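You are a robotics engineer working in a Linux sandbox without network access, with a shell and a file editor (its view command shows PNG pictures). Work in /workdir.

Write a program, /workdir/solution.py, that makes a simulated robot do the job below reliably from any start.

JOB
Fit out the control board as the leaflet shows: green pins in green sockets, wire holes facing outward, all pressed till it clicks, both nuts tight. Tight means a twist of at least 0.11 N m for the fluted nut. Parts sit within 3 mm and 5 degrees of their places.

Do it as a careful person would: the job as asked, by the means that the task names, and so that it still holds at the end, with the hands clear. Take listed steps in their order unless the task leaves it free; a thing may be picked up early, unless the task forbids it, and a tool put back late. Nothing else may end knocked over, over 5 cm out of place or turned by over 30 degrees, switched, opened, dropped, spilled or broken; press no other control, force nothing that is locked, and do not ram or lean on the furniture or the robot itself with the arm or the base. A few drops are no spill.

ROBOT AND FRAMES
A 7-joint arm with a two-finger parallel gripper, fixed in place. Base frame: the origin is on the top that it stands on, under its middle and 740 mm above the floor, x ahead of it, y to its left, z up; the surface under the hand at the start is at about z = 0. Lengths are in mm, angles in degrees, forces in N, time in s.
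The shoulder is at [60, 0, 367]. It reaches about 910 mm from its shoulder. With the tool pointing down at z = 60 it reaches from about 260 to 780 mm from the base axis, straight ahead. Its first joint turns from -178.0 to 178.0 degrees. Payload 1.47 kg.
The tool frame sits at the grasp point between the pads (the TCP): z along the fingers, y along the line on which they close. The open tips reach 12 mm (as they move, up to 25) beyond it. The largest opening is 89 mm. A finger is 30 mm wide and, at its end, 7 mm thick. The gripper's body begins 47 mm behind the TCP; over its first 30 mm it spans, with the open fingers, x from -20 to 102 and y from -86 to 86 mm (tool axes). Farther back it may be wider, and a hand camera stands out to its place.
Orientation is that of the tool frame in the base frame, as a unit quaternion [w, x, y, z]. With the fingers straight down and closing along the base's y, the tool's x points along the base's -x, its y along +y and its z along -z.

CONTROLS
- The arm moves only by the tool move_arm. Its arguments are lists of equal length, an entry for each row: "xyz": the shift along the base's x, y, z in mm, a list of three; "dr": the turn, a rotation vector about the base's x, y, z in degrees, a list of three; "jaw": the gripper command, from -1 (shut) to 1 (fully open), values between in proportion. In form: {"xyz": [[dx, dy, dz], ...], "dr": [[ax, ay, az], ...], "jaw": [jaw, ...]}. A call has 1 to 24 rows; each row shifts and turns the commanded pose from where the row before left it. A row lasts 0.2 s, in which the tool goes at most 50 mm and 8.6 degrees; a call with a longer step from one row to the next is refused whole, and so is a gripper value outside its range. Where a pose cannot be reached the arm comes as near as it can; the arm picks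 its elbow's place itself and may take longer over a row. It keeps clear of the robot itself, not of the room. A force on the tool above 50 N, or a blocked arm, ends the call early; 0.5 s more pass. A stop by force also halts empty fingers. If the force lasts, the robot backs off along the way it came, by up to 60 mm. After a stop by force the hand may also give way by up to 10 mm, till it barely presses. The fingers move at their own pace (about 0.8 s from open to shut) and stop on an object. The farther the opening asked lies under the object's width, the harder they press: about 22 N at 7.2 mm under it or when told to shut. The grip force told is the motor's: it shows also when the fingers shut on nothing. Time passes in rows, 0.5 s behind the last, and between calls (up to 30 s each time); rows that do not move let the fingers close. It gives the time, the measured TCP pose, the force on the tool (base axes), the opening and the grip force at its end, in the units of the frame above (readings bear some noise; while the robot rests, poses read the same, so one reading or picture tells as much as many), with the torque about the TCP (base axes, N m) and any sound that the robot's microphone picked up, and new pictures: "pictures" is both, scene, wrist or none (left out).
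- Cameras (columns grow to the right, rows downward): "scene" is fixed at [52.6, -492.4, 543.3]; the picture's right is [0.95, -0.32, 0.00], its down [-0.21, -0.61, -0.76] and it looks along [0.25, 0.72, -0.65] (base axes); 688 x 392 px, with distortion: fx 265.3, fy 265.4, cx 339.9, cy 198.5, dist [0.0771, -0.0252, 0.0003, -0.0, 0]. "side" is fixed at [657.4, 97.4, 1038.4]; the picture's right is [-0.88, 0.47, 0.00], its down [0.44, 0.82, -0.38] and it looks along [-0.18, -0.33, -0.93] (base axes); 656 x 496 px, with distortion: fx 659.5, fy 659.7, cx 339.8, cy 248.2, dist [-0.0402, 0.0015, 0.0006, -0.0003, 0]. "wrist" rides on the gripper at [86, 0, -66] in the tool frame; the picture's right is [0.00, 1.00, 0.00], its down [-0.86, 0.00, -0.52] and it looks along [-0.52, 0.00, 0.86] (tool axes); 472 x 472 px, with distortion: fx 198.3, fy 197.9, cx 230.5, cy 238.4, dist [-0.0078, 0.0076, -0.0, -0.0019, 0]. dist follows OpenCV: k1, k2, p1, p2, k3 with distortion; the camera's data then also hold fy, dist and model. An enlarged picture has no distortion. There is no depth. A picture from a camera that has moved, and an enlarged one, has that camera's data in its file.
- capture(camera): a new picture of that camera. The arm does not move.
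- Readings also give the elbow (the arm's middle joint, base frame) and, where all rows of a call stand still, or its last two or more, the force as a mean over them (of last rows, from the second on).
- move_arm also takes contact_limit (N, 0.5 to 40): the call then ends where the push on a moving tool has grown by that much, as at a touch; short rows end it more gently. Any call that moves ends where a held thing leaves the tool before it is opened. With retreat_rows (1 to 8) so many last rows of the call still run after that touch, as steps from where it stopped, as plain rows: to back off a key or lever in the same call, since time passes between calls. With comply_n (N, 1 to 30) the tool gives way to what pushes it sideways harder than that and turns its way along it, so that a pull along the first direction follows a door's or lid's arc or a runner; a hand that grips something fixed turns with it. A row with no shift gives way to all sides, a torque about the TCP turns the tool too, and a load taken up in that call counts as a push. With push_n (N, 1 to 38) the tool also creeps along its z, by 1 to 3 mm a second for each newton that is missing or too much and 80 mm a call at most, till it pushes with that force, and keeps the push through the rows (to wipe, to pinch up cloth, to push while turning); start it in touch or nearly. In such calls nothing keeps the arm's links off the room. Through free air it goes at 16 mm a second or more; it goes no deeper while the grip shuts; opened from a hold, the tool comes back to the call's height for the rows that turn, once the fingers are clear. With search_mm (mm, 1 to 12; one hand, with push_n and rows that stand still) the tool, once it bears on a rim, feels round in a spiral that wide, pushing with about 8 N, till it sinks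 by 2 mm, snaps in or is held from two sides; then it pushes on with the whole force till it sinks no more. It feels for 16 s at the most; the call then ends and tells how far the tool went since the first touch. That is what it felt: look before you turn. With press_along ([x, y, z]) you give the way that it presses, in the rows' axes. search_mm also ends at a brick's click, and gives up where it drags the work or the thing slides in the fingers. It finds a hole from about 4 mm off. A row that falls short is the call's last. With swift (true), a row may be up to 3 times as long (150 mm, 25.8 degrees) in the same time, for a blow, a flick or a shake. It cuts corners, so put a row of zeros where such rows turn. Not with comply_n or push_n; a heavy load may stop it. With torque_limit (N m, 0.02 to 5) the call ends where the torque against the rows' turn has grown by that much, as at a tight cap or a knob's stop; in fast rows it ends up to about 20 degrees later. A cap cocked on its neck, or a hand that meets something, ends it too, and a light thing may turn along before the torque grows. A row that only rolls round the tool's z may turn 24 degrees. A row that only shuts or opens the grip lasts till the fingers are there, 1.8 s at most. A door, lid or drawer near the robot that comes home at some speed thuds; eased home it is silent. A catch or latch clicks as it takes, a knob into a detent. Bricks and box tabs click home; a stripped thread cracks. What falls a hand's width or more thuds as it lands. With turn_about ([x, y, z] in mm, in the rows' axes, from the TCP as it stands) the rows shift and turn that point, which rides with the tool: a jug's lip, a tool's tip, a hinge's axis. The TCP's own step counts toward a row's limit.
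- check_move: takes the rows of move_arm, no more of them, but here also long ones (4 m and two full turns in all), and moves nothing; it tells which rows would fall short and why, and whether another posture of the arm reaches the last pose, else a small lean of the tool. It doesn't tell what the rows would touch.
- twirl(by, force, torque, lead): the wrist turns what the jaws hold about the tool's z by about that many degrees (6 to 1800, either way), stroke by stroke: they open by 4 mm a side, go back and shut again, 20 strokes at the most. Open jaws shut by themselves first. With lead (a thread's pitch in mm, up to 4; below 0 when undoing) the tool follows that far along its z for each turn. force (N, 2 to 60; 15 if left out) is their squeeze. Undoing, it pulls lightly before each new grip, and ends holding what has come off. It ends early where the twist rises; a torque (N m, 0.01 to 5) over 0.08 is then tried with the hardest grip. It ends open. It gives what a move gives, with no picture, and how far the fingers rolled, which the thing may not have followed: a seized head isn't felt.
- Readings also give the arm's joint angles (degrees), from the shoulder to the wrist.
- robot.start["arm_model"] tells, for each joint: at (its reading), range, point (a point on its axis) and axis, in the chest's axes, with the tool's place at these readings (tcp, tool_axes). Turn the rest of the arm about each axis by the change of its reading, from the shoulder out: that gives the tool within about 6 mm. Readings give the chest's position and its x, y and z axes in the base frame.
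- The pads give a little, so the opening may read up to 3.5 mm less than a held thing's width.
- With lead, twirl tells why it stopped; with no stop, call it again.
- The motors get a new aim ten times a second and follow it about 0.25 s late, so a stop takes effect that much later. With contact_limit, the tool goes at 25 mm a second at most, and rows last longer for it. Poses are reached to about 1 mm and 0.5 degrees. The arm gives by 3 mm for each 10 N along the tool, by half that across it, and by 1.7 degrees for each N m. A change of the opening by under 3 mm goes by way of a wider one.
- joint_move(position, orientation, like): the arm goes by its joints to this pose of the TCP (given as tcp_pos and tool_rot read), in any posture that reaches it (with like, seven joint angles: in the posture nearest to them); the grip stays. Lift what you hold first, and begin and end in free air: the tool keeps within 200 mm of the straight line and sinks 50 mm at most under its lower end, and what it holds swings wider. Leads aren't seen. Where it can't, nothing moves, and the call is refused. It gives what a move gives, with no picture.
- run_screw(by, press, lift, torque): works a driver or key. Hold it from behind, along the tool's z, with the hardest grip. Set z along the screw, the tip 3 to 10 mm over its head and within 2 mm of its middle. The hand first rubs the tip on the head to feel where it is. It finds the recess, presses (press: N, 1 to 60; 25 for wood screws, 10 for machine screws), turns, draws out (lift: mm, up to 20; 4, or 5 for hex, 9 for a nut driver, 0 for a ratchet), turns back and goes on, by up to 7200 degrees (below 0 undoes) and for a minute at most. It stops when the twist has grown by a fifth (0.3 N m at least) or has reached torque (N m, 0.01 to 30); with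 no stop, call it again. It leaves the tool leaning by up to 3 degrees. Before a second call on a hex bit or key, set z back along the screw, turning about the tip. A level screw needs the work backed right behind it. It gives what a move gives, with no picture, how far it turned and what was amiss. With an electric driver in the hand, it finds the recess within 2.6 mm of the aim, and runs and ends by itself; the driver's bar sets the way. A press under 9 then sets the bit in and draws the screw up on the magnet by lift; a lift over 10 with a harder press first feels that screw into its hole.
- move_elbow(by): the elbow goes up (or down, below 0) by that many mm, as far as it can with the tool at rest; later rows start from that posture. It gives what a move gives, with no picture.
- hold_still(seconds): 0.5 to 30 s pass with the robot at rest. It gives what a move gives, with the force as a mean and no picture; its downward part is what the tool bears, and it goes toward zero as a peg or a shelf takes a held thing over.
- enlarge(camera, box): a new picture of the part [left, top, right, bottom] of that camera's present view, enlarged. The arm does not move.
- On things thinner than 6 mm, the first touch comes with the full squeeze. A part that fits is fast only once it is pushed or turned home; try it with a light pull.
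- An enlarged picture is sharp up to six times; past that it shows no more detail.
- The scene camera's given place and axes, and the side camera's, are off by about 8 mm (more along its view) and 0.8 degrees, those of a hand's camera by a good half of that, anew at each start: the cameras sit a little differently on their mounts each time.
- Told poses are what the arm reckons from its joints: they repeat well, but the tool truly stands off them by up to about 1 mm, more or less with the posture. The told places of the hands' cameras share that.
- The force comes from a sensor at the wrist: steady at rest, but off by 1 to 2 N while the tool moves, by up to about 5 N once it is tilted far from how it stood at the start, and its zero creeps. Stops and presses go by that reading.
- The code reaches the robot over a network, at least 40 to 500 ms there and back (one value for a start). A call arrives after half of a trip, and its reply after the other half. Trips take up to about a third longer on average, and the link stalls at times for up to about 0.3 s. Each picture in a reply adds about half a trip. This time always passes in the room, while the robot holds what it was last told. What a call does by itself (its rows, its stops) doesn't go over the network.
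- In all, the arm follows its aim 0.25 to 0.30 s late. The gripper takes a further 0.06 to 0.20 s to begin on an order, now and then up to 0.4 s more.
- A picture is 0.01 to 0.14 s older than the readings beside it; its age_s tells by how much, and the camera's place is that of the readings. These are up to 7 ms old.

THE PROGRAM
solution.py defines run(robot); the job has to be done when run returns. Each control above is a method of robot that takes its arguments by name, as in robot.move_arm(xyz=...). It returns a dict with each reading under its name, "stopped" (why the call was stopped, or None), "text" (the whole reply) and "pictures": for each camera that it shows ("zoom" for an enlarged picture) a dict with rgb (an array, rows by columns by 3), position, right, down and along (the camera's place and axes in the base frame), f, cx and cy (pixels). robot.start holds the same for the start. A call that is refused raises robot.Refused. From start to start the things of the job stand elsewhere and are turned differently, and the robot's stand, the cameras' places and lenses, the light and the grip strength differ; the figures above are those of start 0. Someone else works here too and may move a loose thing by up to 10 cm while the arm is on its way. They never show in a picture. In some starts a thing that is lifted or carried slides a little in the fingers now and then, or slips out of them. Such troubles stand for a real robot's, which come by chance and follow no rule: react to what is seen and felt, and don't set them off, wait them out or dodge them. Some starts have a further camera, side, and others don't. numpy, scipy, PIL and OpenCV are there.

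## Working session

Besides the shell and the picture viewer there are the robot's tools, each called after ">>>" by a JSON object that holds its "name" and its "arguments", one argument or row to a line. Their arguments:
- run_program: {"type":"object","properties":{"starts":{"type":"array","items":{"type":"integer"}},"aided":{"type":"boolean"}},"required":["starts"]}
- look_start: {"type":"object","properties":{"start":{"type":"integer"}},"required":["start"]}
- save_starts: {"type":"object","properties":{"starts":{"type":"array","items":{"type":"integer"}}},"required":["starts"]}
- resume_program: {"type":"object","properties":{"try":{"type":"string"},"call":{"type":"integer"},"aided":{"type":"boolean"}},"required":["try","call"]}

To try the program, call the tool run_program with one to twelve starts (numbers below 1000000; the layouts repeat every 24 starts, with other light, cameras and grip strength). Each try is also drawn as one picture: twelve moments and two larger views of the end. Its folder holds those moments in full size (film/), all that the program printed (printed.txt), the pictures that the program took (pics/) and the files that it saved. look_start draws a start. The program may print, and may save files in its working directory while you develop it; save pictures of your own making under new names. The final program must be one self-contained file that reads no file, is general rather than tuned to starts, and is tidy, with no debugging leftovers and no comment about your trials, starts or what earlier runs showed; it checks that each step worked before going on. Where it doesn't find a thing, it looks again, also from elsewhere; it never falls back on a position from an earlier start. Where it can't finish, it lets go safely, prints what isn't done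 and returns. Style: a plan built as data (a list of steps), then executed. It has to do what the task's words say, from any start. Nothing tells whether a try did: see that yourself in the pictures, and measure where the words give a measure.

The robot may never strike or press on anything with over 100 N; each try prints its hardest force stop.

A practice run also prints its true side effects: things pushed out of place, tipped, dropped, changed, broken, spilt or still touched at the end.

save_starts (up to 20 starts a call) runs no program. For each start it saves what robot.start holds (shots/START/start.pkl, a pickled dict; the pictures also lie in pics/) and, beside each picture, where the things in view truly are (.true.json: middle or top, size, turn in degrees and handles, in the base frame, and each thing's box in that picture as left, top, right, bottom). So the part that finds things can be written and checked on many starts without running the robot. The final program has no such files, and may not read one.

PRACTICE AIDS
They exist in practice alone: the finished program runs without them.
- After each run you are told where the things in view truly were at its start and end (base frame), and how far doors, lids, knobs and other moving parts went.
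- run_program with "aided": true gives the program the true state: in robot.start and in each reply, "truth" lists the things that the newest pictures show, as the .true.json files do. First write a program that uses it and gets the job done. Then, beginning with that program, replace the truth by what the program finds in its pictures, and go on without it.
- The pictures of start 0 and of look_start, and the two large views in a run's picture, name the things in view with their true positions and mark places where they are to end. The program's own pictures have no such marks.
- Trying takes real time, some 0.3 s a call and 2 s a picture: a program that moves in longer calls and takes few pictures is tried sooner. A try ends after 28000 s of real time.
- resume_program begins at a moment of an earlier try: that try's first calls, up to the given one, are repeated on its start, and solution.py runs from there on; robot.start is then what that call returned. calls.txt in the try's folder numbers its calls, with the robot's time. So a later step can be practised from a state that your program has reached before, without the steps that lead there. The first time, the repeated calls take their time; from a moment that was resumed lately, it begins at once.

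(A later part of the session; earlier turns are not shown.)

```bash
cd /workdir && cat src/k_fit.py src/l_plan.py
```

```text
# ---------------------------------------------------------------- fitting parts

TIGHT, THREAD_PITCH, STROKE, NUT_WIDTH = 0.15, 0.8, 160, 20.7
TRIES = 10


class Step:
    """A part to be fitted.

    seat: its pose on the board. rise: how far above that it first meets its socket or stud.
    put: brings the held part there. fasten: makes it fast once it stands there, if it needs that.
    """

    def __init__(self, name, kind, seat, rise, put, fasten=None):
        self.name, self.kind, self.seat, self.rise, self.put, self.fasten = name, kind, seat, rise, put, fasten


class Fitter(Hand):
    """Carries out the steps of the plan, and tries again where one goes wrong."""

    def line_up(self, step, seat):
        """Brings the held part to just above its place; gives the height of the TCP when it is home."""
        hold, room = self.hold, self.room
        for gap, slack, tries in ((7, 5, 1), (3, 2, 4)):
            self.check_room(room.board @ seat)
            self.check_board((room.board @ seat)[:3, 3] + step.rise * UP, max(55, hold.body.radius + 10), slack)
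            self.feel_way(hold.tool_for(room.board @ shift(z=step.rise + gap) @ seat), tries)
        return hold.tool_for(room.board @ seat)[2, 3]

    def height_left(self, seat):
        """How far the held part still is above its seat; endlessly far if it has been pushed askew."""
        if not self.arm.clicked:
            self.arm.wait()
        if self.arm.clicked:
            return 0.0
        self.check_hold()
        offset = six_of(inv(self.room.board @ seat) @ self.arm.pose @ self.hold.pose)
        return max(offset[2], 0.0) if norm(offset[:2]) < 5 and norm(offset[3:5]) < 10 else np.inf

    def lower_in(self, step, seat, force, must_click=False):
        """Lowers the held part into its socket or onto its stud and lets go.

        Feels round if it lands on the rim, and lines it up anew if that does not help.
        """
        arm = self.arm
        self.hover(self.hold.tool_for(self.room.board @ seat))
        for tries_left in (2, 1, 0):
            home = self.line_up(step, seat)
            self.lower(home - 5, force)
            if step.rise - 2 < self.height_left(seat) < np.inf:
                arm.wait(4, push_n=force, search_mm=3, press_along=[0, 0, -1])
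                if not arm.clicked:
                    self.lower(home - 5, force / 2)
            if must_click and not arm.clicked:
                self.lower(home - 7, force + 4)
            left = self.height_left(seat)
            if arm.clicked or left < step.rise - 2 and not (must_click and tries_left):
                return self.let_go(self.room.board @ shift(z=left) @ seat)
            if arm.move(shift(z=home + step.rise + 12 - arm.pose[2, 3]) @ arm.pose, pace=2, contact_limit=8):
                break
        raise Trouble("the part found no way in")

    def click_on(self, step, seat):
        self.lower_in(step, seat, 9, must_click=True)

    def plug_in(self, step, seat):
        self.lower_in(step, seat, 9)

    def slip_on(self, step, seat):
        self.lower_in(step, seat, 5)

    def press_home(self, step, thing):
        """Presses on the part's top with the fingertips, unless it has clicked already."""
        arm, body = self.arm, step.kind.body
        if arm.clicked:
            return
        opening = max(0.0, 2 * body.high[:2].min() - 16)
        thing.pose = self.room.board @ step.seat
        tops = [shift(z=body.high[2] + tip_reach(opening)) @ turn(z=yaw) @ TOOL_DOWN for yaw in (0, 180, 25, -25, 155, -155)]
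        top = next((top for top in tops if self.has_room(shift(z=3) @ thing.pose @ top, opening, opening)), None)
        if top is None:
            raise Trouble("there is no room to press the part")
        arm.grip(opening)
        self.hover(thing.pose @ top)
        self.check_board(thing.pose[:3, 3], 55, 3)
        tool = self.room.board @ step.seat @ top
        self.feel_way(shift(z=step.rise + 3) @ tool, tries=3)
        self.lower(tool[2, 3] - 7, 14)
        if not arm.clicked:
            self.lower(tool[2, 3] - 10, 20)
        self.draw_back()
        if not (arm.clicked or thing.has_clicked):
            raise Trouble("the part did not click home")

    def has_turning_room(self, tool):
        sweep = [turned_about(tool[:3, 3], z=-yaw) @ tool for yaw in range(-10, STROKE + 20, 20)]
        return self.room.posture(*sweep) is not None and all(self.has_room(pose, NUT_WIDTH + 10, NUT_WIDTH + 12) for pose in sweep)

    def turned_for_strokes(self, step, tool):
        """The nut's seat, turned so that the tool (a pose in the nut's frame) has room for whole strokes from there."""
        seats = [step.seat @ turn(z=yaw) for yaw in range(0, 360, 15)]
        seats.sort(key=lambda seat: norm(six_of(inv(self.arm.pose) @ self.room.board @ seat @ tool)[3:]))
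        seat = next((seat for seat in seats if self.has_turning_room(self.room.board @ shift(z=2) @ seat @ tool)), None)
        if seat is None:
            raise Trouble("there is no room to turn the nut")
        return seat

    def start_thread(self, step, _):
        """Sets the held nut on its stud and gives it a first turn under a light push."""
        arm, hold = self.arm, self.hold
        seat = self.turned_for_strokes(step, inv(hold.pose))
        self.hover(hold.tool_for(self.room.board @ seat))
        self.lower(self.line_up(step, seat), 3)
        if not self.is_holding():
            raise Trouble("the nut has slipped out of the fingers")
        place = self.room.board @ shift(z=step.rise - 1) @ seat
        arm.rows(np.zeros((20, 3)), [[0, 0, -STROKE / 20]] * 20, push_n=4, turn_about=((place - arm.pose)[:3, 3] * [1, 1, 0]).tolist())
        self.let_go(place @ turn(z=-STROKE))

    def tighten(self, step, thing):
        """Runs the nut down its stud till the twist has risen to what is asked."""
        grip = shift(z=4.5 + tip_reach(NUT_WIDTH)) @ TOOL_DOWN
        for _ in range(4):
            seat = self.turned_for_strokes(step, grip)
            self.arm.grip(NUT_WIDTH + 10)
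            self.hover(self.room.board @ seat @ grip)
            self.height_seen(step, thing)
            self.feel_way(shift(z=15) @ self.room.board @ seat @ grip)
            self.feel_way(self.room.board @ seat @ grip, tries=3)
            tight = self.arm.twirl(1300, TIGHT, THREAD_PITCH)
            self.draw_back()
            if tight:
                return
        raise Trouble("the nut did not get tight")

    def height_seen(self, step, thing):
        """How far above its seat the part is seen to stand."""
        room, body = self.room, step.kind.body
        self.check_board((room.board @ step.seat)[:3, 3], max(55, body.radius + 10), 3)
        seat = room.board @ step.seat
        view, others = self.look_at(body, seat), self.scene(thing)
        guesses = product((0, 4), (0, 12, 24)) if step.kind is NUT else [(0, 0)]
        best = max((sight(body, seat @ shift(z=height) @ turn(z=yaw), view, [0.3, 0.3, 2, 1, 1, 3], others) for height, yaw in guesses),
                   key=Sighting.merit)
        if best.merit() < 0.35:
            raise Trouble("the part is not seen in its place")
        return best.pose[2, 3] - seat[2, 3]

    def standing_in(self, step):
        """The loose part that is seen to stand in the step's place, unless it has been tried enough to make it fast."""
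        room, body = self.room, step.kind.body
        for thing in [thing for thing in room.loose if thing.kind is step.kind and thing.tries < 2]:
            if norm((thing.middle() - (room.board @ step.seat)[:3, 3])[:2]) < 8 and self.scout.look_down_on(thing.middle(), 60, 220):
                self.check_board(thing.middle(), 70, 5)
                self.look_again(thing, 4)
                offsets = [six_of(inv(room.board @ step.seat @ alike) @ thing.pose) for alike in step.kind.symmetries]
                if any(norm(offset[:2]) < 1.6 and norm(offset[3:5]) < 8 and abs(offset[5]) < 20 for offset in offsets):
                    return thing
        return None

    def choose(self, step):
        """The part to take for a step, and how; one that lies on the board comes first."""
        room = self.room
        things = [thing for thing in room.loose if thing.kind is step.kind]
        things = list(filter(room.is_on_board, things)) or things
        things.sort(key=lambda thing: abs(norm(thing.middle() - self.arm.kinematics.foot) - 500))
        for shunned, share, thing in product([self.shunned, ()] if self.shunned else [()], (1, 0.6), things):
            carry = Planner(room, thing, step.seat, share * step.kind.firm, shunned).first_carry()
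            if carry:
                return thing, carry
        for thing in things:
            self.lose(thing)
        if not things:
            self.lost.append(Thing(step.kind, room.board))
        raise Trouble(f"no {step.kind.name} was found that can be taken")

    def fetch(self, step):
        """Takes a part to the step's place, with a new grip on the way where that is needed."""
        for _ in range(8):
            thing, carry = self.choose(step)
            if not self.pick_up(thing, carry):
                continue
            if self.heed_pops():
                raise Trouble("a fitted part has come loose")
            if carry.goal.onward is None:
                step.put(self, step, inv(self.room.board) @ carry.goal.pose)
                return thing
            self.set_down(carry.goal.pose)
        raise Trouble("the part could not be brought into a fit grip")

    def heed_pops(self):
        """Where something was heard to come loose, the clicked parts next to the fingers count as loose again."""
        room, before = self.room, len(self.room.fitted)
        while self.arm.pops:
            fingers = KDTree(self.arm.pops.pop())
            for step in [step for step in room.fitted if step.fasten is Fitter.press_home]:
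                if fingers.query(apply(room.board @ step.seat, step.kind.body.outline))[0].min() < 5:
                    room.fitted.remove(step)
                    room.loose.append(Thing(step.kind, room.board @ step.seat, has_clicked=True))
        return len(room.fitted) < before

    def attempt(self, step):
        self.arm.clicked = False
        thing = self.standing_in(step) or self.fetch(step)
        thing.tries += 1
        if step.fasten:
            step.fasten(self, step, thing)
        thing.has_clicked |= self.arm.clicked
        if self.height_seen(step, thing) > 2.5:
            raise Trouble("the part stands too high")
        self.room.loose.remove(thing)
        self.room.fitted.append(step)
        self.shunned.clear()

    def recover(self):
        self.free_hand()
        self.scout.follow_board()
        while self.lost:
            thing = self.lost.pop()
            self.scout.seek(thing.kind, thing.middle() * [1, 1, 0])

    def still_to_do(self, plan):
        self.heed_pops()
        return [step for step in plan if step not in self.room.fitted]

    def work_through(self, plan):
        failures, upset = Counter(), False
        while self.still_to_do(plan):
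            step = self.still_to_do(plan)[0]
            try:
                if upset:
                    self.recover()
                self.attempt(step)
                upset = False
            except Trouble as trouble:
                print(f"{step.name}: {trouble}")
                self.shunned.append(self.aim)
                failures[step], upset = failures[step] + 1, True
                if failures[step] == TRIES:
                    raise Trouble(f"{step.name} failed {TRIES} times") from trouble

    def withdraw(self):
        """Leaves the hand empty and clear of the board."""
        for _ in range(3):
            try:
                self.free_hand()
                return self.scout.travel(self.scout.station(self.scout.bearing, False))
            except Trouble as trouble:
                print(f"withdrawing: {trouble}")
                self.shunned.append(self.aim)
        if self.is_holding():
            self.lower(15, 2.5)
            self.let_go(self.arm.pose @ self.hold.pose)


# ---------------------------------------------------------------- the plan

def module(name, kind, socket, put=Fitter.click_on):
    return Step(name, kind, shift(*socket) @ shift(z=-6.1), 6.1, put, Fitter.press_home)


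def plug(name, kind, socket, depth):
    return Step(name, kind, shift(*socket, POCKET_TOP - depth), depth, Fitter.plug_in, Fitter.press_home)


def on_studs(name, kind, place, height, put=Fitter.slip_on, fasten=None):
    return Step(name, kind, shift(*place, height), STUD_TOP - height, put, fasten)


BRACKET_MIDDLE, SPACER_TOP = np.mean(STUDS, axis=0), PCB_TOP + 31.8
BRACKET_TOP = SPACER_TOP + 8
PLAN = [
    module("driver in X", AXIS_DRIVER, DRIVER_SOCKETS[0]),
    module("driver in Y", AXIS_DRIVER, DRIVER_SOCKETS[1]),
    module("driver in Z", AXIS_DRIVER, DRIVER_SOCKETS[2]),
    module("driver in E0", EXTRUDER_DRIVER, DRIVER_SOCKETS[3]),
    module("driver in E1", EXTRUDER_DRIVER, DRIVER_SOCKETS[4]),
    plug("terminal block in IN", GREEN_TERMINAL, TERMINAL_SOCKETS[0], 8),
    plug("terminal block in BED", GREEN_TERMINAL, TERMINAL_SOCKETS[1], 8),
    plug("terminal block in HOT", ORANGE_TERMINAL, TERMINAL_SOCKETS[2], 8),
    plug("fuse in 15A", BLUE_FUSE, FUSE_SOCKETS[0], 6.7),
    plug("fuse in 10A", RED_FUSE, FUSE_SOCKETS[1], 6.7),
    module("radio module", RADIO, RADIO_SOCKET, Fitter.plug_in),
    on_studs("first spacer", SPACER, STUDS[0], PCB_TOP),
    on_studs("second spacer", SPACER, STUDS[1], PCB_TOP),
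    on_studs("fan bracket", BRACKET, BRACKET_MIDDLE, SPACER_TOP),
    on_studs("first nut", NUT, STUDS[0], BRACKET_TOP, Fitter.start_thread, Fitter.tighten),
    on_studs("second nut", NUT, STUDS[1], BRACKET_TOP, Fitter.start_thread, Fitter.tighten),
    Step("fan", FAN, shift(*BRACKET_MIDDLE, BRACKET_TOP), 5, Fitter.click_on, Fitter.press_home),
]


def run(robot):
    fitter = Fitter(robot)
    try:
        fitter.scout.survey([step.kind for step in PLAN])
        fitter.work_through(PLAN)
    except Trouble as trouble:
        print(f"Stopped: {trouble}.")
    fitter.withdraw()
    undone = [step.name for step in fitter.still_to_do(PLAN)]
    print("Not done: " + ", ".join(undone) if undone else "The board is fitted out.")
```

```bash
cd /workdir && cat src/j_hand.py
```

```text
# ---------------------------------------------------------------- picking up and setting down

SQUEEZE = 8.0
AT_REST, ASKEW = [3, 3, 0.02, 0.05, 0.05, 4], [3, 3, 3, 8, 8, 4]


class Hold:
    """A part in the fingers: its pose in the tool frame, as first taken and as it is now; and the tries to put it back."""

    def __init__(self, thing, width, pose, marks):
        self.thing, self.body, self.width, self.marks = thing, thing.kind.body, width, marks
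        self.taken, self.pose, self.tries = pose, pose, 0

    def tool_for(self, pose):
        return pose @ inv(self.pose)


def farthest_shift(body, before, after):
    return norm(apply(before, body.points) - apply(after, body.points), axis=1).max()


class Hand:
    """Takes parts from the bench and moves them about, by sight and touch.

    aim: the pose that the hand last made for. shunned: the latest aims that ended in trouble.
    """

    def __init__(self, robot):
        self.arm = Arm(robot)
        self.eye, self.room = Eye(robot, self.arm), Room(self.arm.kinematics)
        self.scout, self.hold, self.lost = Scout(self.arm, self.eye, self.room), None, []
        self.aim, self.shunned = self.arm.pose, deque(maxlen=2)

    def scene(self, without=None):
        return [(fingers_body(self.arm.opening), self.arm.pose)] + self.room.scene(without)

    def look_at(self, body, pose, margin=5):
        return self.eye.look(apply(pose, body.middle), 1.15 * body.radius + margin)

    def has_room(self, tool, width, opening):
        """Whether the hand can get to a pose along its own axis without touching anything."""
        points = self.room.obstacles() - [0, 0, 0, 0.8]
        return (room_ahead(tool, hand_boxes(width, opening), points, 0, np.zeros(1), DRAW_BACK)[0] > -1
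                and self.room.posture(tool, hover_over(tool)) is not None)

    def hover(self, tool):
        self.aim, joints = tool, self.room.posture(tool, hover_over(tool))
        if joints is None:
            raise Trouble("the place is out of reach")
        self.scout.travel(hover_over(tool), joints, self.hold and apply(self.hold.pose, self.hold.body.points))

    def feel_way(self, goal, tries=1):
        """Goes to a goal close by and stops at any touch; further tries work against the play of the joints."""
        for _ in range(tries):
            if self.arm.move(goal, pace=5, contact_limit=4):
                raise Trouble(f"the hand was stopped: {self.arm.reading['stopped']}")
            if norm((goal - self.arm.pose)[:2, 3]) < 0.5:
                break

    def lower(self, height, force):
        """Goes down gently to a height of the TCP; True if it met that force on the way."""
        return self.arm.move(shift(z=height - self.arm.pose[2, 3]) @ self.arm.pose, pace=0.8, contact_limit=force) is not None

    def draw_back(self):
        away = hover_over(self.arm.pose)
        if not self.arm.move(self.arm.pose @ shift(z=-25), pace=5, contact_limit=8):
            self.arm.move(away)

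    def check_board(self, point, radius, slack):
        room, hold = self.room, self.hold
        view = self.eye.look(point, radius)
        others = self.scene()[:1] + room.scene()[1:] + ([(hold.body, self.arm.pose @ hold.pose)] if hold else [])
        sighting = sight(BOARD, levelled(room.board, BOARD_LEVEL), view, [2, 2, 0.04, 0.1, 0.1, 0.7], others, slack)
        if sighting.merit() < 0.47 or sighting.agreement < 0:
            raise Trouble("the board is not where it was seen")
        room.move_board(sighting.pose)

    def look_again(self, thing, slack):
        """Brings the pose of a loose part up to date; with much slack it may also have tilted, turned or toppled."""
        kind, body = thing.kind, thing.kind.body
        view, others = self.look_at(body, thing.pose, 2 * slack), self.scene(thing)
        best = sight(body, thing.pose, view, AT_REST, others, slack)
        if slack > 3:
            level = shift(z=apply(thing.pose, body.points)[:, 2].min() - BENCH_TOP) if self.room.is_on_board(thing) else np.eye(4)
            rests = [level @ rest for rest in (kind.rests[:1] if best.quality > 0.6 else kind.rests)]
            rival = search(body, rests, view, thing.middle(), 2 * slack, others)
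            best = rival if rival.merit() > best.merit() + 0.08 else best
            rival = sight(body, best.pose, view, ASKEW, others)
            best = rival if rival.merit() > best.merit() + 0.12 else best
        if best.quality < 0.6 and not best.is_convincing():
            self.lose(thing)
            raise Trouble(f"the {kind.name} is not where it was expected")
        thing.pose = best.pose

    def pick_up(self, thing, carry):
        """Takes a part with the planned grip; False if it lies otherwise than the plan assumed."""
        arm, body, planned = self.arm, thing.kind.body, thing.pose
        self.hover(planned @ carry.tool)
        arm.grip(carry.width + FINGER_PLAY)
        if self.room.is_on_board(thing):
            self.check_board(thing.middle(), 70, 5)
        self.look_again(thing, 4)
        if farthest_shift(body, planned, thing.pose) > 3 + 0.05 * body.radius:
            return False
        self.feel_way(thing.pose @ carry.tool @ shift(z=-28))
        self.look_again(thing, 2)
        self.close_on(thing, carry)
        lifted = hover_over(arm.pose)
        if arm.move(shift(z=LIFT) @ arm.pose, pace=5, contact_limit=8) or arm.move(lifted, pace=15) or not self.is_holding():
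            raise Trouble(f"the {thing.kind.name} did not come up with the hand")
        return True

    def close_on(self, thing, carry):
        arm, body = self.arm, thing.kind.body
        goal, bottom = thing.pose @ carry.tool, apply(thing.pose, body.points)[:, 2].min()
        for perch in self.room.perches(thing.kind):
            if norm(perch[:3, 3] - thing.middle()) < 8:
                goal = goal @ shift(y=np.clip(apply(inv(goal), perch[:3, 3])[1], -2, 2))
        line_of_sight = self.eye.camera(arm.pose)[:3, 3] - thing.middle()
        self.feel_way(shift(z=3) @ goal, tries=3)
        on_bench = bottom < 2 and fingertip_height(goal, carry.width) < bottom + 1.5
        if self.lower(goal[2, 3] - (2.5 if on_bench else 0), 2.5):
            if arm.pose[2, 3] > goal[2, 3] + 2.5:
                raise Trouble("the fingers were stopped short of the part")
            if on_bench:
                higher = fingertip_height(arm.pose, arm.opening) - bottom
                felt = shift(*line_of_sight * higher / line_of_sight[2])
                thing.pose, goal = felt @ thing.pose, felt @ goal
            arm.move(shift(z=0.2 + tip_reach(carry.width) - tip_reach(arm.opening)) @ arm.pose)
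        arm.grip(carry.width - SQUEEZE)
        if not -3.5 < arm.opening - carry.width < 2:
            arm.grip(carry.width + FINGER_PLAY)
            raise Trouble(f"the fingers did not close on the {thing.kind.name} as planned")
        view, others = self.look_at(body, thing.pose), self.scene(thing)
        centred = carry.tool @ motion(six_of(inv(goal) @ arm.pose) * [1, 0, 1, 0, 1, 0])
        standing = sight(body, arm.pose @ inv(centred), view, [1.5, 1.5, 0.03, 0.1, 0.1, 0.3], others, 1.5)
        marks = edge_marks(body, standing.pose, view, fingers_body(arm.opening), arm.pose)
        self.room.loose.remove(thing)
        self.hold = Hold(thing, arm.opening, inv(arm.pose) @ standing.pose, marks)

    def is_holding(self):
        return self.hold is not None and self.arm.opening > self.hold.width - 0.75 * SQUEEZE

    def check_hold(self):
        """Looks how the part sits in the fingers; True if it has slid, and then the hold is brought up to date."""
        arm, hold = self.arm, self.hold
        if not self.is_holding():
            raise Trouble(f"the {hold.thing.kind.name} has slipped out of the fingers")
        view = self.look_at(hold.body, arm.pose @ hold.taken)
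        points = apply(arm.pose, hold.marks.points)
        shown = cast(self.room.board_scene(), view, view.project(points))[0] > view.depth(points) + 3
        if shown.sum() > 20:
            slide, gain = slide_of(Marks(hold.marks.points[shown], hold.marks.normals[shown]), view, arm.pose)
            hold.pose = slide @ hold.taken if gain > 0.1 else hold.taken
        return farthest_shift(hold.body, hold.taken, hold.pose) > 1

    def give_up_hold(self, pose):
        thing, self.hold = self.hold.thing, None
        thing.pose, thing.tries, thing.has_clicked = pose, 0, False
        self.room.loose.append(thing)

    def let_go(self, pose):
        self.arm.grip(self.hold.width + FINGER_PLAY)
        self.give_up_hold(pose)
        self.draw_back()

    def check_room(self, pose):
        """Makes sure that the part is still held so that it can be brought to a pose."""
        hold = self.hold
        if self.check_hold() and not self.has_room(shift(z=1) @ hold.tool_for(pose), hold.width, hold.width + FINGER_PLAY):
            raise Trouble("the part has slid too far in the fingers")

    def set_down(self, pose):
        hold = self.hold
        self.hover(hold.tool_for(pose))
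        if self.room.is_on_board(Thing(hold.thing.kind, pose)):
            board = self.room.board
            self.check_board(pose[:3, 3], 70, 5)
            pose = self.room.board @ inv(board) @ pose
        self.check_room(pose)
        goal = hold.tool_for(pose)
        self.feel_way(shift(z=LIFT) @ goal)
        self.feel_way(shift(z=6) @ goal, tries=3)
        self.lower(goal[2, 3] - 4, 2.5)
        if self.arm.pose[2, 3] > goal[2, 3] + 4:
            raise Trouble("the hand was stopped before the part was down")
        self.let_go(pose)
        self.look_again(hold.thing, 4)

    def spare_stands(self):
        """Poses in which the held part can be set down: where it lay, on a terminal block or at a spare spot."""
        room, hold, kind = self.room, self.hold, self.hold.thing.kind
        poses = [] if room.is_on_board(hold.thing) else [hold.thing.pose]
        poses += [perch @ turn(z=yaw) @ kind.rests[0] @ alike for perch, alike, yaw in product(room.perches(kind), kind.symmetries, (0, 180))]
        poses += [shift(*spot) @ turn(z=yaw) @ rest @ alike
                  for rest, spot, alike, yaw in product(kind.rests, room.spare_spots(), kind.symmetries, range(0, 360, 45))]
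        for pose in poses:
            tool = hold.tool_for(pose)
            if tool[2, 2] < -0.3 and abs(tool[2, 1]) < 0.3 and fingertip_height(tool, hold.width) > -1.5:
                if not is_like(tool, self.shunned) and self.has_room(shift(z=3) @ tool, hold.width, hold.width + FINGER_PLAY):
                    yield pose

    def lay_aside(self):
        """Lowers the hand onto the bench at a spare spot and opens it, however the part sits in the fingers."""
        for spot, yaw in product(self.room.spare_spots(), (180, 135, 225, 90, 270)):
            tool = shift(*spot + 60 * UP) @ turn(z=heading(spot - self.arm.kinematics.foot) + yaw) @ TOOL_DOWN
            if self.has_room(tool, self.hold.width, FULL_OPENING):
                self.hover(tool)
                self.feel_way(tool)
                self.lower(15, 2.5)
                thing = self.hold.thing
                self.let_go(self.arm.pose @ self.hold.pose)
                return self.lose(thing)
        raise Trouble("there is no room to lay the part aside")

    def lose(self, thing):
        self.room.loose.remove(thing)
        self.lost.append(thing)

    def free_hand(self):
        """Gets the hand clear and empty."""
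        arm, hold = self.arm, self.hold
        if self.is_holding():
            if arm.move(shift(z=max(0.0, 135 - arm.pose[2, 3])) @ arm.pose, pace=5, contact_limit=8) and self.is_holding():
                return self.let_go(arm.pose @ hold.pose)
        if self.is_holding():
            hold.tries += 1
            pose = next(self.spare_stands(), None) if hold.tries <= 2 else None
            return self.lay_aside() if pose is None else self.set_down(pose)
        if hold:
            self.give_up_hold(arm.pose @ hold.pose)
            self.lose(hold.thing)
        if arm.pose[2, 3] < 120:
            self.draw_back()
```

```bash
cd /workdir && cat src/a_geom.py src/b_colour.py src/b_shape.py src/c_models.py
```

```text
"""Fits out the control board as its leaflet shows, guided by the hand camera.

Lengths are in mm, angles in degrees. A pose is a 4 x 4 matrix in the base frame.
"""
from collections import Counter, deque, namedtuple
from copy import copy
from functools import cache
from itertools import product

import cv2
import numpy as np
from numpy.linalg import inv, norm
from scipy import ndimage
from scipy.optimize import least_squares
from scipy.spatial import ConvexHull, KDTree
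from scipy.spatial.transform import Rotation

# ---------------------------------------------------------------- poses

UP = np.array([0.0, 0.0, 1.0])


def shift(x=0.0, y=0.0, z=0.0):
    pose = np.eye(4)
    pose[:3, 3] = x, y, z
    return pose


def turn(x=0.0, y=0.0, z=0.0):
    pose = np.eye(4)
    pose[:3, :3] = Rotation.from_rotvec([x, y, z], degrees=True).as_matrix()
    return pose


def motion(six):
    return shift(*six[:3]) @ turn(*six[3:])


def six_of(pose):
    return np.r_[pose[:3, 3], Rotation.from_matrix(pose[:3, :3]).as_rotvec(degrees=True)]


def apply(pose, points):
    return np.asarray(points, float) @ pose[:3, :3].T + pose[:3, 3]


def turned_about(point, x=0.0, y=0.0, z=0.0):
    return shift(*point) @ turn(x, y, z) @ shift(*-np.asarray(point))


def heading(vector):
    return np.degrees(np.arctan2(vector[1], vector[0]))


def levelled(pose, height):
    return shift(*pose[:2, 3], height) @ turn(z=heading(pose[:, 0]))


def angle_between(a, b):
    return np.degrees(np.arccos(np.clip(a @ b / norm(a) / norm(b), -1, 1)))


# ---------------------------------------------------------------- colours
# Each colour as it shows beside a bench top of BENCH, and how far its lightness, depth and hue vary.

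BENCH = np.array([150.0, 131.0, 104.0])
COLOURS = {
    "bench": ((138, 119, 91), 0.30, 0.07, 0.03), "black": ((42, 39, 37), 0.50, 0.12, 0.06),
    "green": ((58, 112, 60), 0.42, 0.12, 0.13), "red": ((140, 36, 28), 0.55, 0.35, 0.13),
    "purple": ((52, 30, 72), 0.45, 0.30, 0.09), "orange": ((170, 92, 50), 0.38, 0.15, 0.06),
    "blue": ((55, 115, 175), 0.30, 0.12, 0.05), "pcb": ((41, 60, 95), 0.40, 0.22, 0.06),
    "white": ((170, 162, 156), 0.22, 0.05, 0.025), "metal": ((140, 135, 134), 0.45, 0.06, 0.025),
    "yellow": ((150, 116, 54), 0.42, 0.13, 0.04), "lime": ((105, 132, 62), 0.30, 0.10, 0.06),
    "mint": ((105, 110, 96), 0.45, 0.06, 0.04),
}
COLOUR_NAMES = list(COLOURS)
COLOUR_MEANS = np.log([rgb / BENCH + 0.05 for rgb, *_ in COLOURS.values()])


def colour_evidence(image):
    """For each pixel and colour: from -1 (surely not that colour) to 1 (that, and not the bench)."""
    grey, logs, odds = np.ones(3) / np.sqrt(3), np.log(image), []
    for mean, (_, lightness, depth, hue) in zip(COLOUR_MEANS, COLOURS.values()):
        tint = (mean - mean.mean()) / norm(mean - mean.mean())
        scaled = (logs - mean) @ np.array([grey / np.sqrt(3) / lightness, tint / depth, np.cross(grey, tint) / hue]).T
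        odds.append((1 + (scaled ** 2).sum(-1) / 6) ** -4.5 / (lightness * depth * hue))
    odds = np.stack(odds, -1)
    otherwise = 0.7 * odds[..., :1] + 0.3 * odds.mean(-1, keepdims=True) + 0.1
    return np.clip(np.log(odds / otherwise) / 3.5, -1, 1).astype(np.float32)


# ---------------------------------------------------------------- shapes

def thinned(points, spacing):
    return points[np.unique(np.rint(points / spacing), axis=0, return_index=True)[1]]


class Solid:
    """A convex piece of one colour, less an optional convex bore."""

    def __init__(self, colour, points, bore=None):
        self.colour, self.points, self.bore = COLOUR_NAMES.index(colour), np.array(points, float), bore
        hull = ConvexHull(self.points)
        self.planes, self.volume = np.unique(hull.equations.round(5) + 0.0, axis=0), hull.volume
        on = (np.abs(self.points @ self.planes[:, :3].T + self.planes[:, 3]) < 2e-3).astype(int)
        self.edges = np.argwhere(np.triu(on @ on.T >= 2, 1))

    def span(self, origin, rays):
        """Depths at which the rays enter and leave, and the faces' normals there."""
        slope = rays @ self.planes[:, :3].T + 1e-12
        depth = -(self.planes[:, :3] @ origin + self.planes[:, 3]) / slope
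        enter, leave = np.where(slope < 0, depth, -np.inf), np.where(slope > 0, depth, np.inf)
        return enter.max(1), leave.min(1), self.planes[enter.argmax(1), :3], self.planes[leave.argmin(1), :3]

    def hit(self, origin, rays):
        near, far, normal, _ = self.span(origin, rays)
        if self.bore:
            start, end, _, wall = self.bore.span(origin, rays)
            hollow = (start <= near + 0.05) & (near < end) & (start < end)
            near, normal = np.where(hollow, end + 0.02, near), np.where(hollow[:, None], -wall, normal)
        return np.where((near < far) & (near > 0), near, np.inf), normal


class Body:
    """A rigid thing made of solids."""

    def __init__(self, solids):
        self.solids = solids
        pieces = solids + [s.bore for s in solids if s.bore]
        self.ends = np.concatenate([s.points[s.edges] for s in pieces])
        self.points = np.concatenate([s.points for s in solids])
        self.low, self.high = self.points.min(0), self.points.max(0)
        self.middle = (self.low + self.high) / 2
        self.radius = norm(self.points - self.middle, axis=1).max()
        self.centres = np.array([s.points.mean(0) for s in solids])
        self.radii = np.array([norm(s.points - c, axis=1).max() for s, c in zip(solids, self.centres)])
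        self.outline = thinned(np.concatenate([np.linspace(a, b, int(norm(b - a) / 2) + 2) for a, b in self.ends]), 1.5)


def box(colour, x, y, width, length, bottom, top, bevel=0.0, bore=None):
    half = np.array([width, length, top - bottom]) / 2
    insets = bevel * (1 - np.eye(3)) if bevel else np.zeros((1, 3))
    corners = [sign * (half - inset) for sign in product((-1, 1), repeat=3) for inset in insets]
    return Solid(colour, np.array(corners) + [x, y, (bottom + top) / 2], bore)


def disc(colour, x, y, diameter, bottom, top, sides=20, bore=None):
    around = (np.arange(sides) + 0.5) * 2 * np.pi / sides
    radius = diameter / (1 + np.cos(np.pi / sides))
    return Solid(colour, [(x + radius * np.cos(a), y + radius * np.sin(a), z) for z in (bottom, top) for a in around], bore)


def slab(colour, width, length, corner, bottom, top, bore=None):
    """A centred plate with rounded corners."""
    arc = np.radians([0, 30, 60, 90])
    outline = np.c_[width / 2 - corner * (1 - np.cos(arc)), length / 2 - corner * (1 - np.sin(arc))]
    return Solid(colour, [(sx * x, sy * y, z) for sx, sy, z in product((-1, 1), (-1, 1), (bottom, top)) for x, y in outline], bore)


# ---------------------------------------------------------------- the kit
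# Each part has its origin in the middle of its underside and the board's axes when fitted:
# x from the IN socket toward the radio, y toward the power supply.

BOARD_LEVEL, PCB_TOP, POCKET_TOP, STUD_TOP = 0.35, 15.6, 24.6, 61.0
DRIVER_SOCKETS = [(x, -9, 24.1) for x in (-54, -27, 0, 27, 54)]
TERMINAL_SOCKETS = [(x, -60) for x in (-74, -44, -14)]
FUSE_SOCKETS = [(x, -60) for x in (16, 40)]
RADIO_SOCKET = (70, -60, 25.0)
STUDS = [(-80, -9), (80, -9)]
PIN_ROWS = (("green", -6.35), ("black", 6.35))


def board_body():
    solids = [slab("mint", 200, 180, 5, 0, 5.8), box("pcb", 0, -33, 183.6, 99.8, PCB_TOP - 1.6, PCB_TOP),
              box("mint", 0, 58.8, 169.2, 51.3, 5.8, 35.2), box("white", 0, 58.8, 169.2, 51.3, 35.2, 35.7)]
    for x, y, top in DRIVER_SOCKETS + [RADIO_SOCKET]:
        solids.append(box("white", x, y, 22.6, 26.6, PCB_TOP, PCB_TOP + 0.02))
        solids += [box(colour, x + row, y, 4.95, 22.5, PCB_TOP, top) for colour, row in PIN_ROWS]
    for colour, (x, y) in zip(("green", "green", "orange"), TERMINAL_SOCKETS):
        solids.append(box(colour, x, y, 15.6, 11.6, PCB_TOP, POCKET_TOP, bore=box(colour, x, y, 11.3, 7.3, PCB_TOP, POCKET_TOP)))
    solids += [box("black", x, y, 6.6, 20.5, PCB_TOP, POCKET_TOP) for x, y in FUSE_SOCKETS]
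    solids += [box("black", x, -39, width, 8, PCB_TOP, 16.9) for x, width in ((-60, 12), (-30, 8), (2, 14), (55, 10))]
    solids += [disc("white", x, 11, 5.9, 20.9, 21.4, 12) for x in (-40.5, -13.5, 13.5, 40.5)]
    solids += [disc("metal", x, y, 5, PCB_TOP, STUD_TOP, 8) for x, y in STUDS]
    solids += [disc("black", -23.05 + 6.63 * i, 45 + 10.4 * j, 4.7, 35.7, 35.72, 8) for i in range(16) for j in range(4)]
    return Body(solids)


def pin_headers():
    solids = []
    for colour, row in PIN_ROWS:
        solids += [box(colour, row, 0, 3.9, 20.2, 6.1, 8.6), box(colour, row, 0, 3.2, 20.4, 10.2, 10.26)]
        solids += [box("yellow", row, 2.54 * (k - 3.5), 0.8, 0.8, 0, 6.1) for k in range(8)]
    return solids


def driver_body(colour):
    fins = [box(colour, 2.65 * k, 0, 0.95, 13.9, 12.3, 22) for k in (-1.5, -0.5, 0.5, 1.5)]
    return Body([box(colour, 0, 0, 16.7, 20.4, 8.6, 10.2), box(colour, 0, 0, 8.9, 13.9, 10.2, 12.3)] + fins + pin_headers())


def radio_body():
    aerial = [box("yellow", 0, y, 8, 0.75, 10.2, 10.25) for y in (6.3, 8.3, 10.3)]
    return Body([box("white", 0, 0, 16.6, 24.9, 8.6, 10.2), box("metal", 0, -3.3, 9, 15.1, 10.2, 13.4)] + aerial + pin_headers())


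def terminal_body(colour):
    screws = [disc("metal", x, 1.5, 3.65, 23, 23.2, 12) for x in (-3.8, 3.8)]
    holes = [box("black", x, -5.95, 4.5, 0.2, 12, 18) for x in (-3.8, 3.8)]
    return Body([box(colour, 0, 0, 15.4, 11.9, 8, 23, bevel=0.6), box(colour, 0, 0, 10.4, 6.4, 0, 8)] + screws + holes)


def fuse_body(colour):
    return Body([box(colour, 0, 0, 5, 18.8, 6.7, 19, bevel=0.45)] + [box("metal", 0, y, 0.7, 5.3, 0, 6.7) for y in (-4.7, 4.7)])


def spacer_body():
    return Body([disc("yellow", 0, 0, 14, 0, 31.6, 24, bore=disc("yellow", 0, 0, 5.5, 0, 31.6, 16))])


def nut_body():
    flutes = [disc("black", 8.76 * np.cos(a), 8.76 * np.sin(a), 4, 0, 11, 10) for a in np.radians(np.arange(0, 360, 36))]
    ring = disc("yellow", 0, 0, 8.5, 11, 11.05, 16, bore=disc("yellow", 0, 0, 5.1, 11, 11.05, 16))
    return Body([disc("black", 0, 0, 19, 0, 11), ring] + flutes)


def fan_body():
    return Body([slab("black", 40, 40, 3, 0, 10), disc("yellow", 0, 0, 18.5, 10, 10.1, 24)])


def bracket_body():
    solids = [slab("lime", 45.8, 45.8, 1, 0, 8, bore=disc("lime", 0, 0, 31.9, 0, 8, 24))]
    for side in (-1, 1):
        solids.append(box("lime", side * 54.5, 0, 69, 17.9, 0, 8, bore=disc("lime", side * 80, 0, 5.7, 0, 8, 12)))
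        for other in (-1, 1):
            solids += [box("lime", side * 17.55, other * 21.55, 10.7, 2.7, 8, 13), box("lime", side * 21.55, other * 17.55, 2.7, 10.7, 8, 13)]
    return Body(solids)


# ---------------------------------------------------------------- the hand

FULL_OPENING = 89.0
TOOL_DOWN = turn(y=180)
CAMERA_PLACE = [86, 0, -66]


def tip_reach(opening):
    """How far the fingertips stand out beyond the TCP."""
    return np.sqrt(55.0 ** 2 - (opening / 2 - 9.4) ** 2) - 30.0


def fingertip_height(tool, opening):
    return apply(tool, list(product((-15, 15), (-opening / 2 - 7, opening / 2 + 7), [tip_reach(opening)])))[:, 2].min()


def fingers_body(opening):
    def plate(width, corner, inner, outer, short):
        arc = np.radians(np.linspace(0, 90, 5))
        end = tip_reach(opening) - short
        outline = [(width / 2 - corner * (1 - np.cos(a)), end - corner * (1 - np.sin(a))) for a in arc] + [(width / 2, end - 38)]
        return [Solid("black", [(sx * x, side * (opening / 2 + y), z) for sx in (-1, 1) for y in (inner, outer) for x, z in outline])
                for side in (-1, 1)]

    return Body(plate(30, 3, 0, 2, 1.4) + plate(32, 4, 2, 6.95, 0) + plate(16.3, 7, 6.95, 13.7, 7.8))


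def hand_boxes(width, opening):
    """Boxes (low and high corner, tool frame) round the hand while its fingers go from an opening to a width."""
    tip, inner, outer = tip_reach(width), width / 2 + 1.2, opening / 2
    halves = [(15.3, inner, outer + 7, -26, tip), (8.2, inner, outer + 13.7, -26, tip - 7.8),
              (12, inner, outer + 20, -45, -10), (12, 0, outer + 36, -50, -24)]
    boxes = [[(-x, min(side * a, side * b), back), (x, max(side * a, side * b), front)]
             for x, a, b, back, front in halves for side in (-1, 1)]
    knuckle = 62 + 0.3 * opening
    boxes += [[(-12, -knuckle, -82), (12, knuckle, -38)], [(-29, -55, -85), (29, 55, -44)], [(-41, -56, -250), (41, 56, -80)],
              [(72, -17, -104), (113, 17, -60)], [(30, -13, -132), (100, 13, -82)], [(-60, -28, -126), (-30, 28, -79)]]
    return np.array(boxes, float)
```

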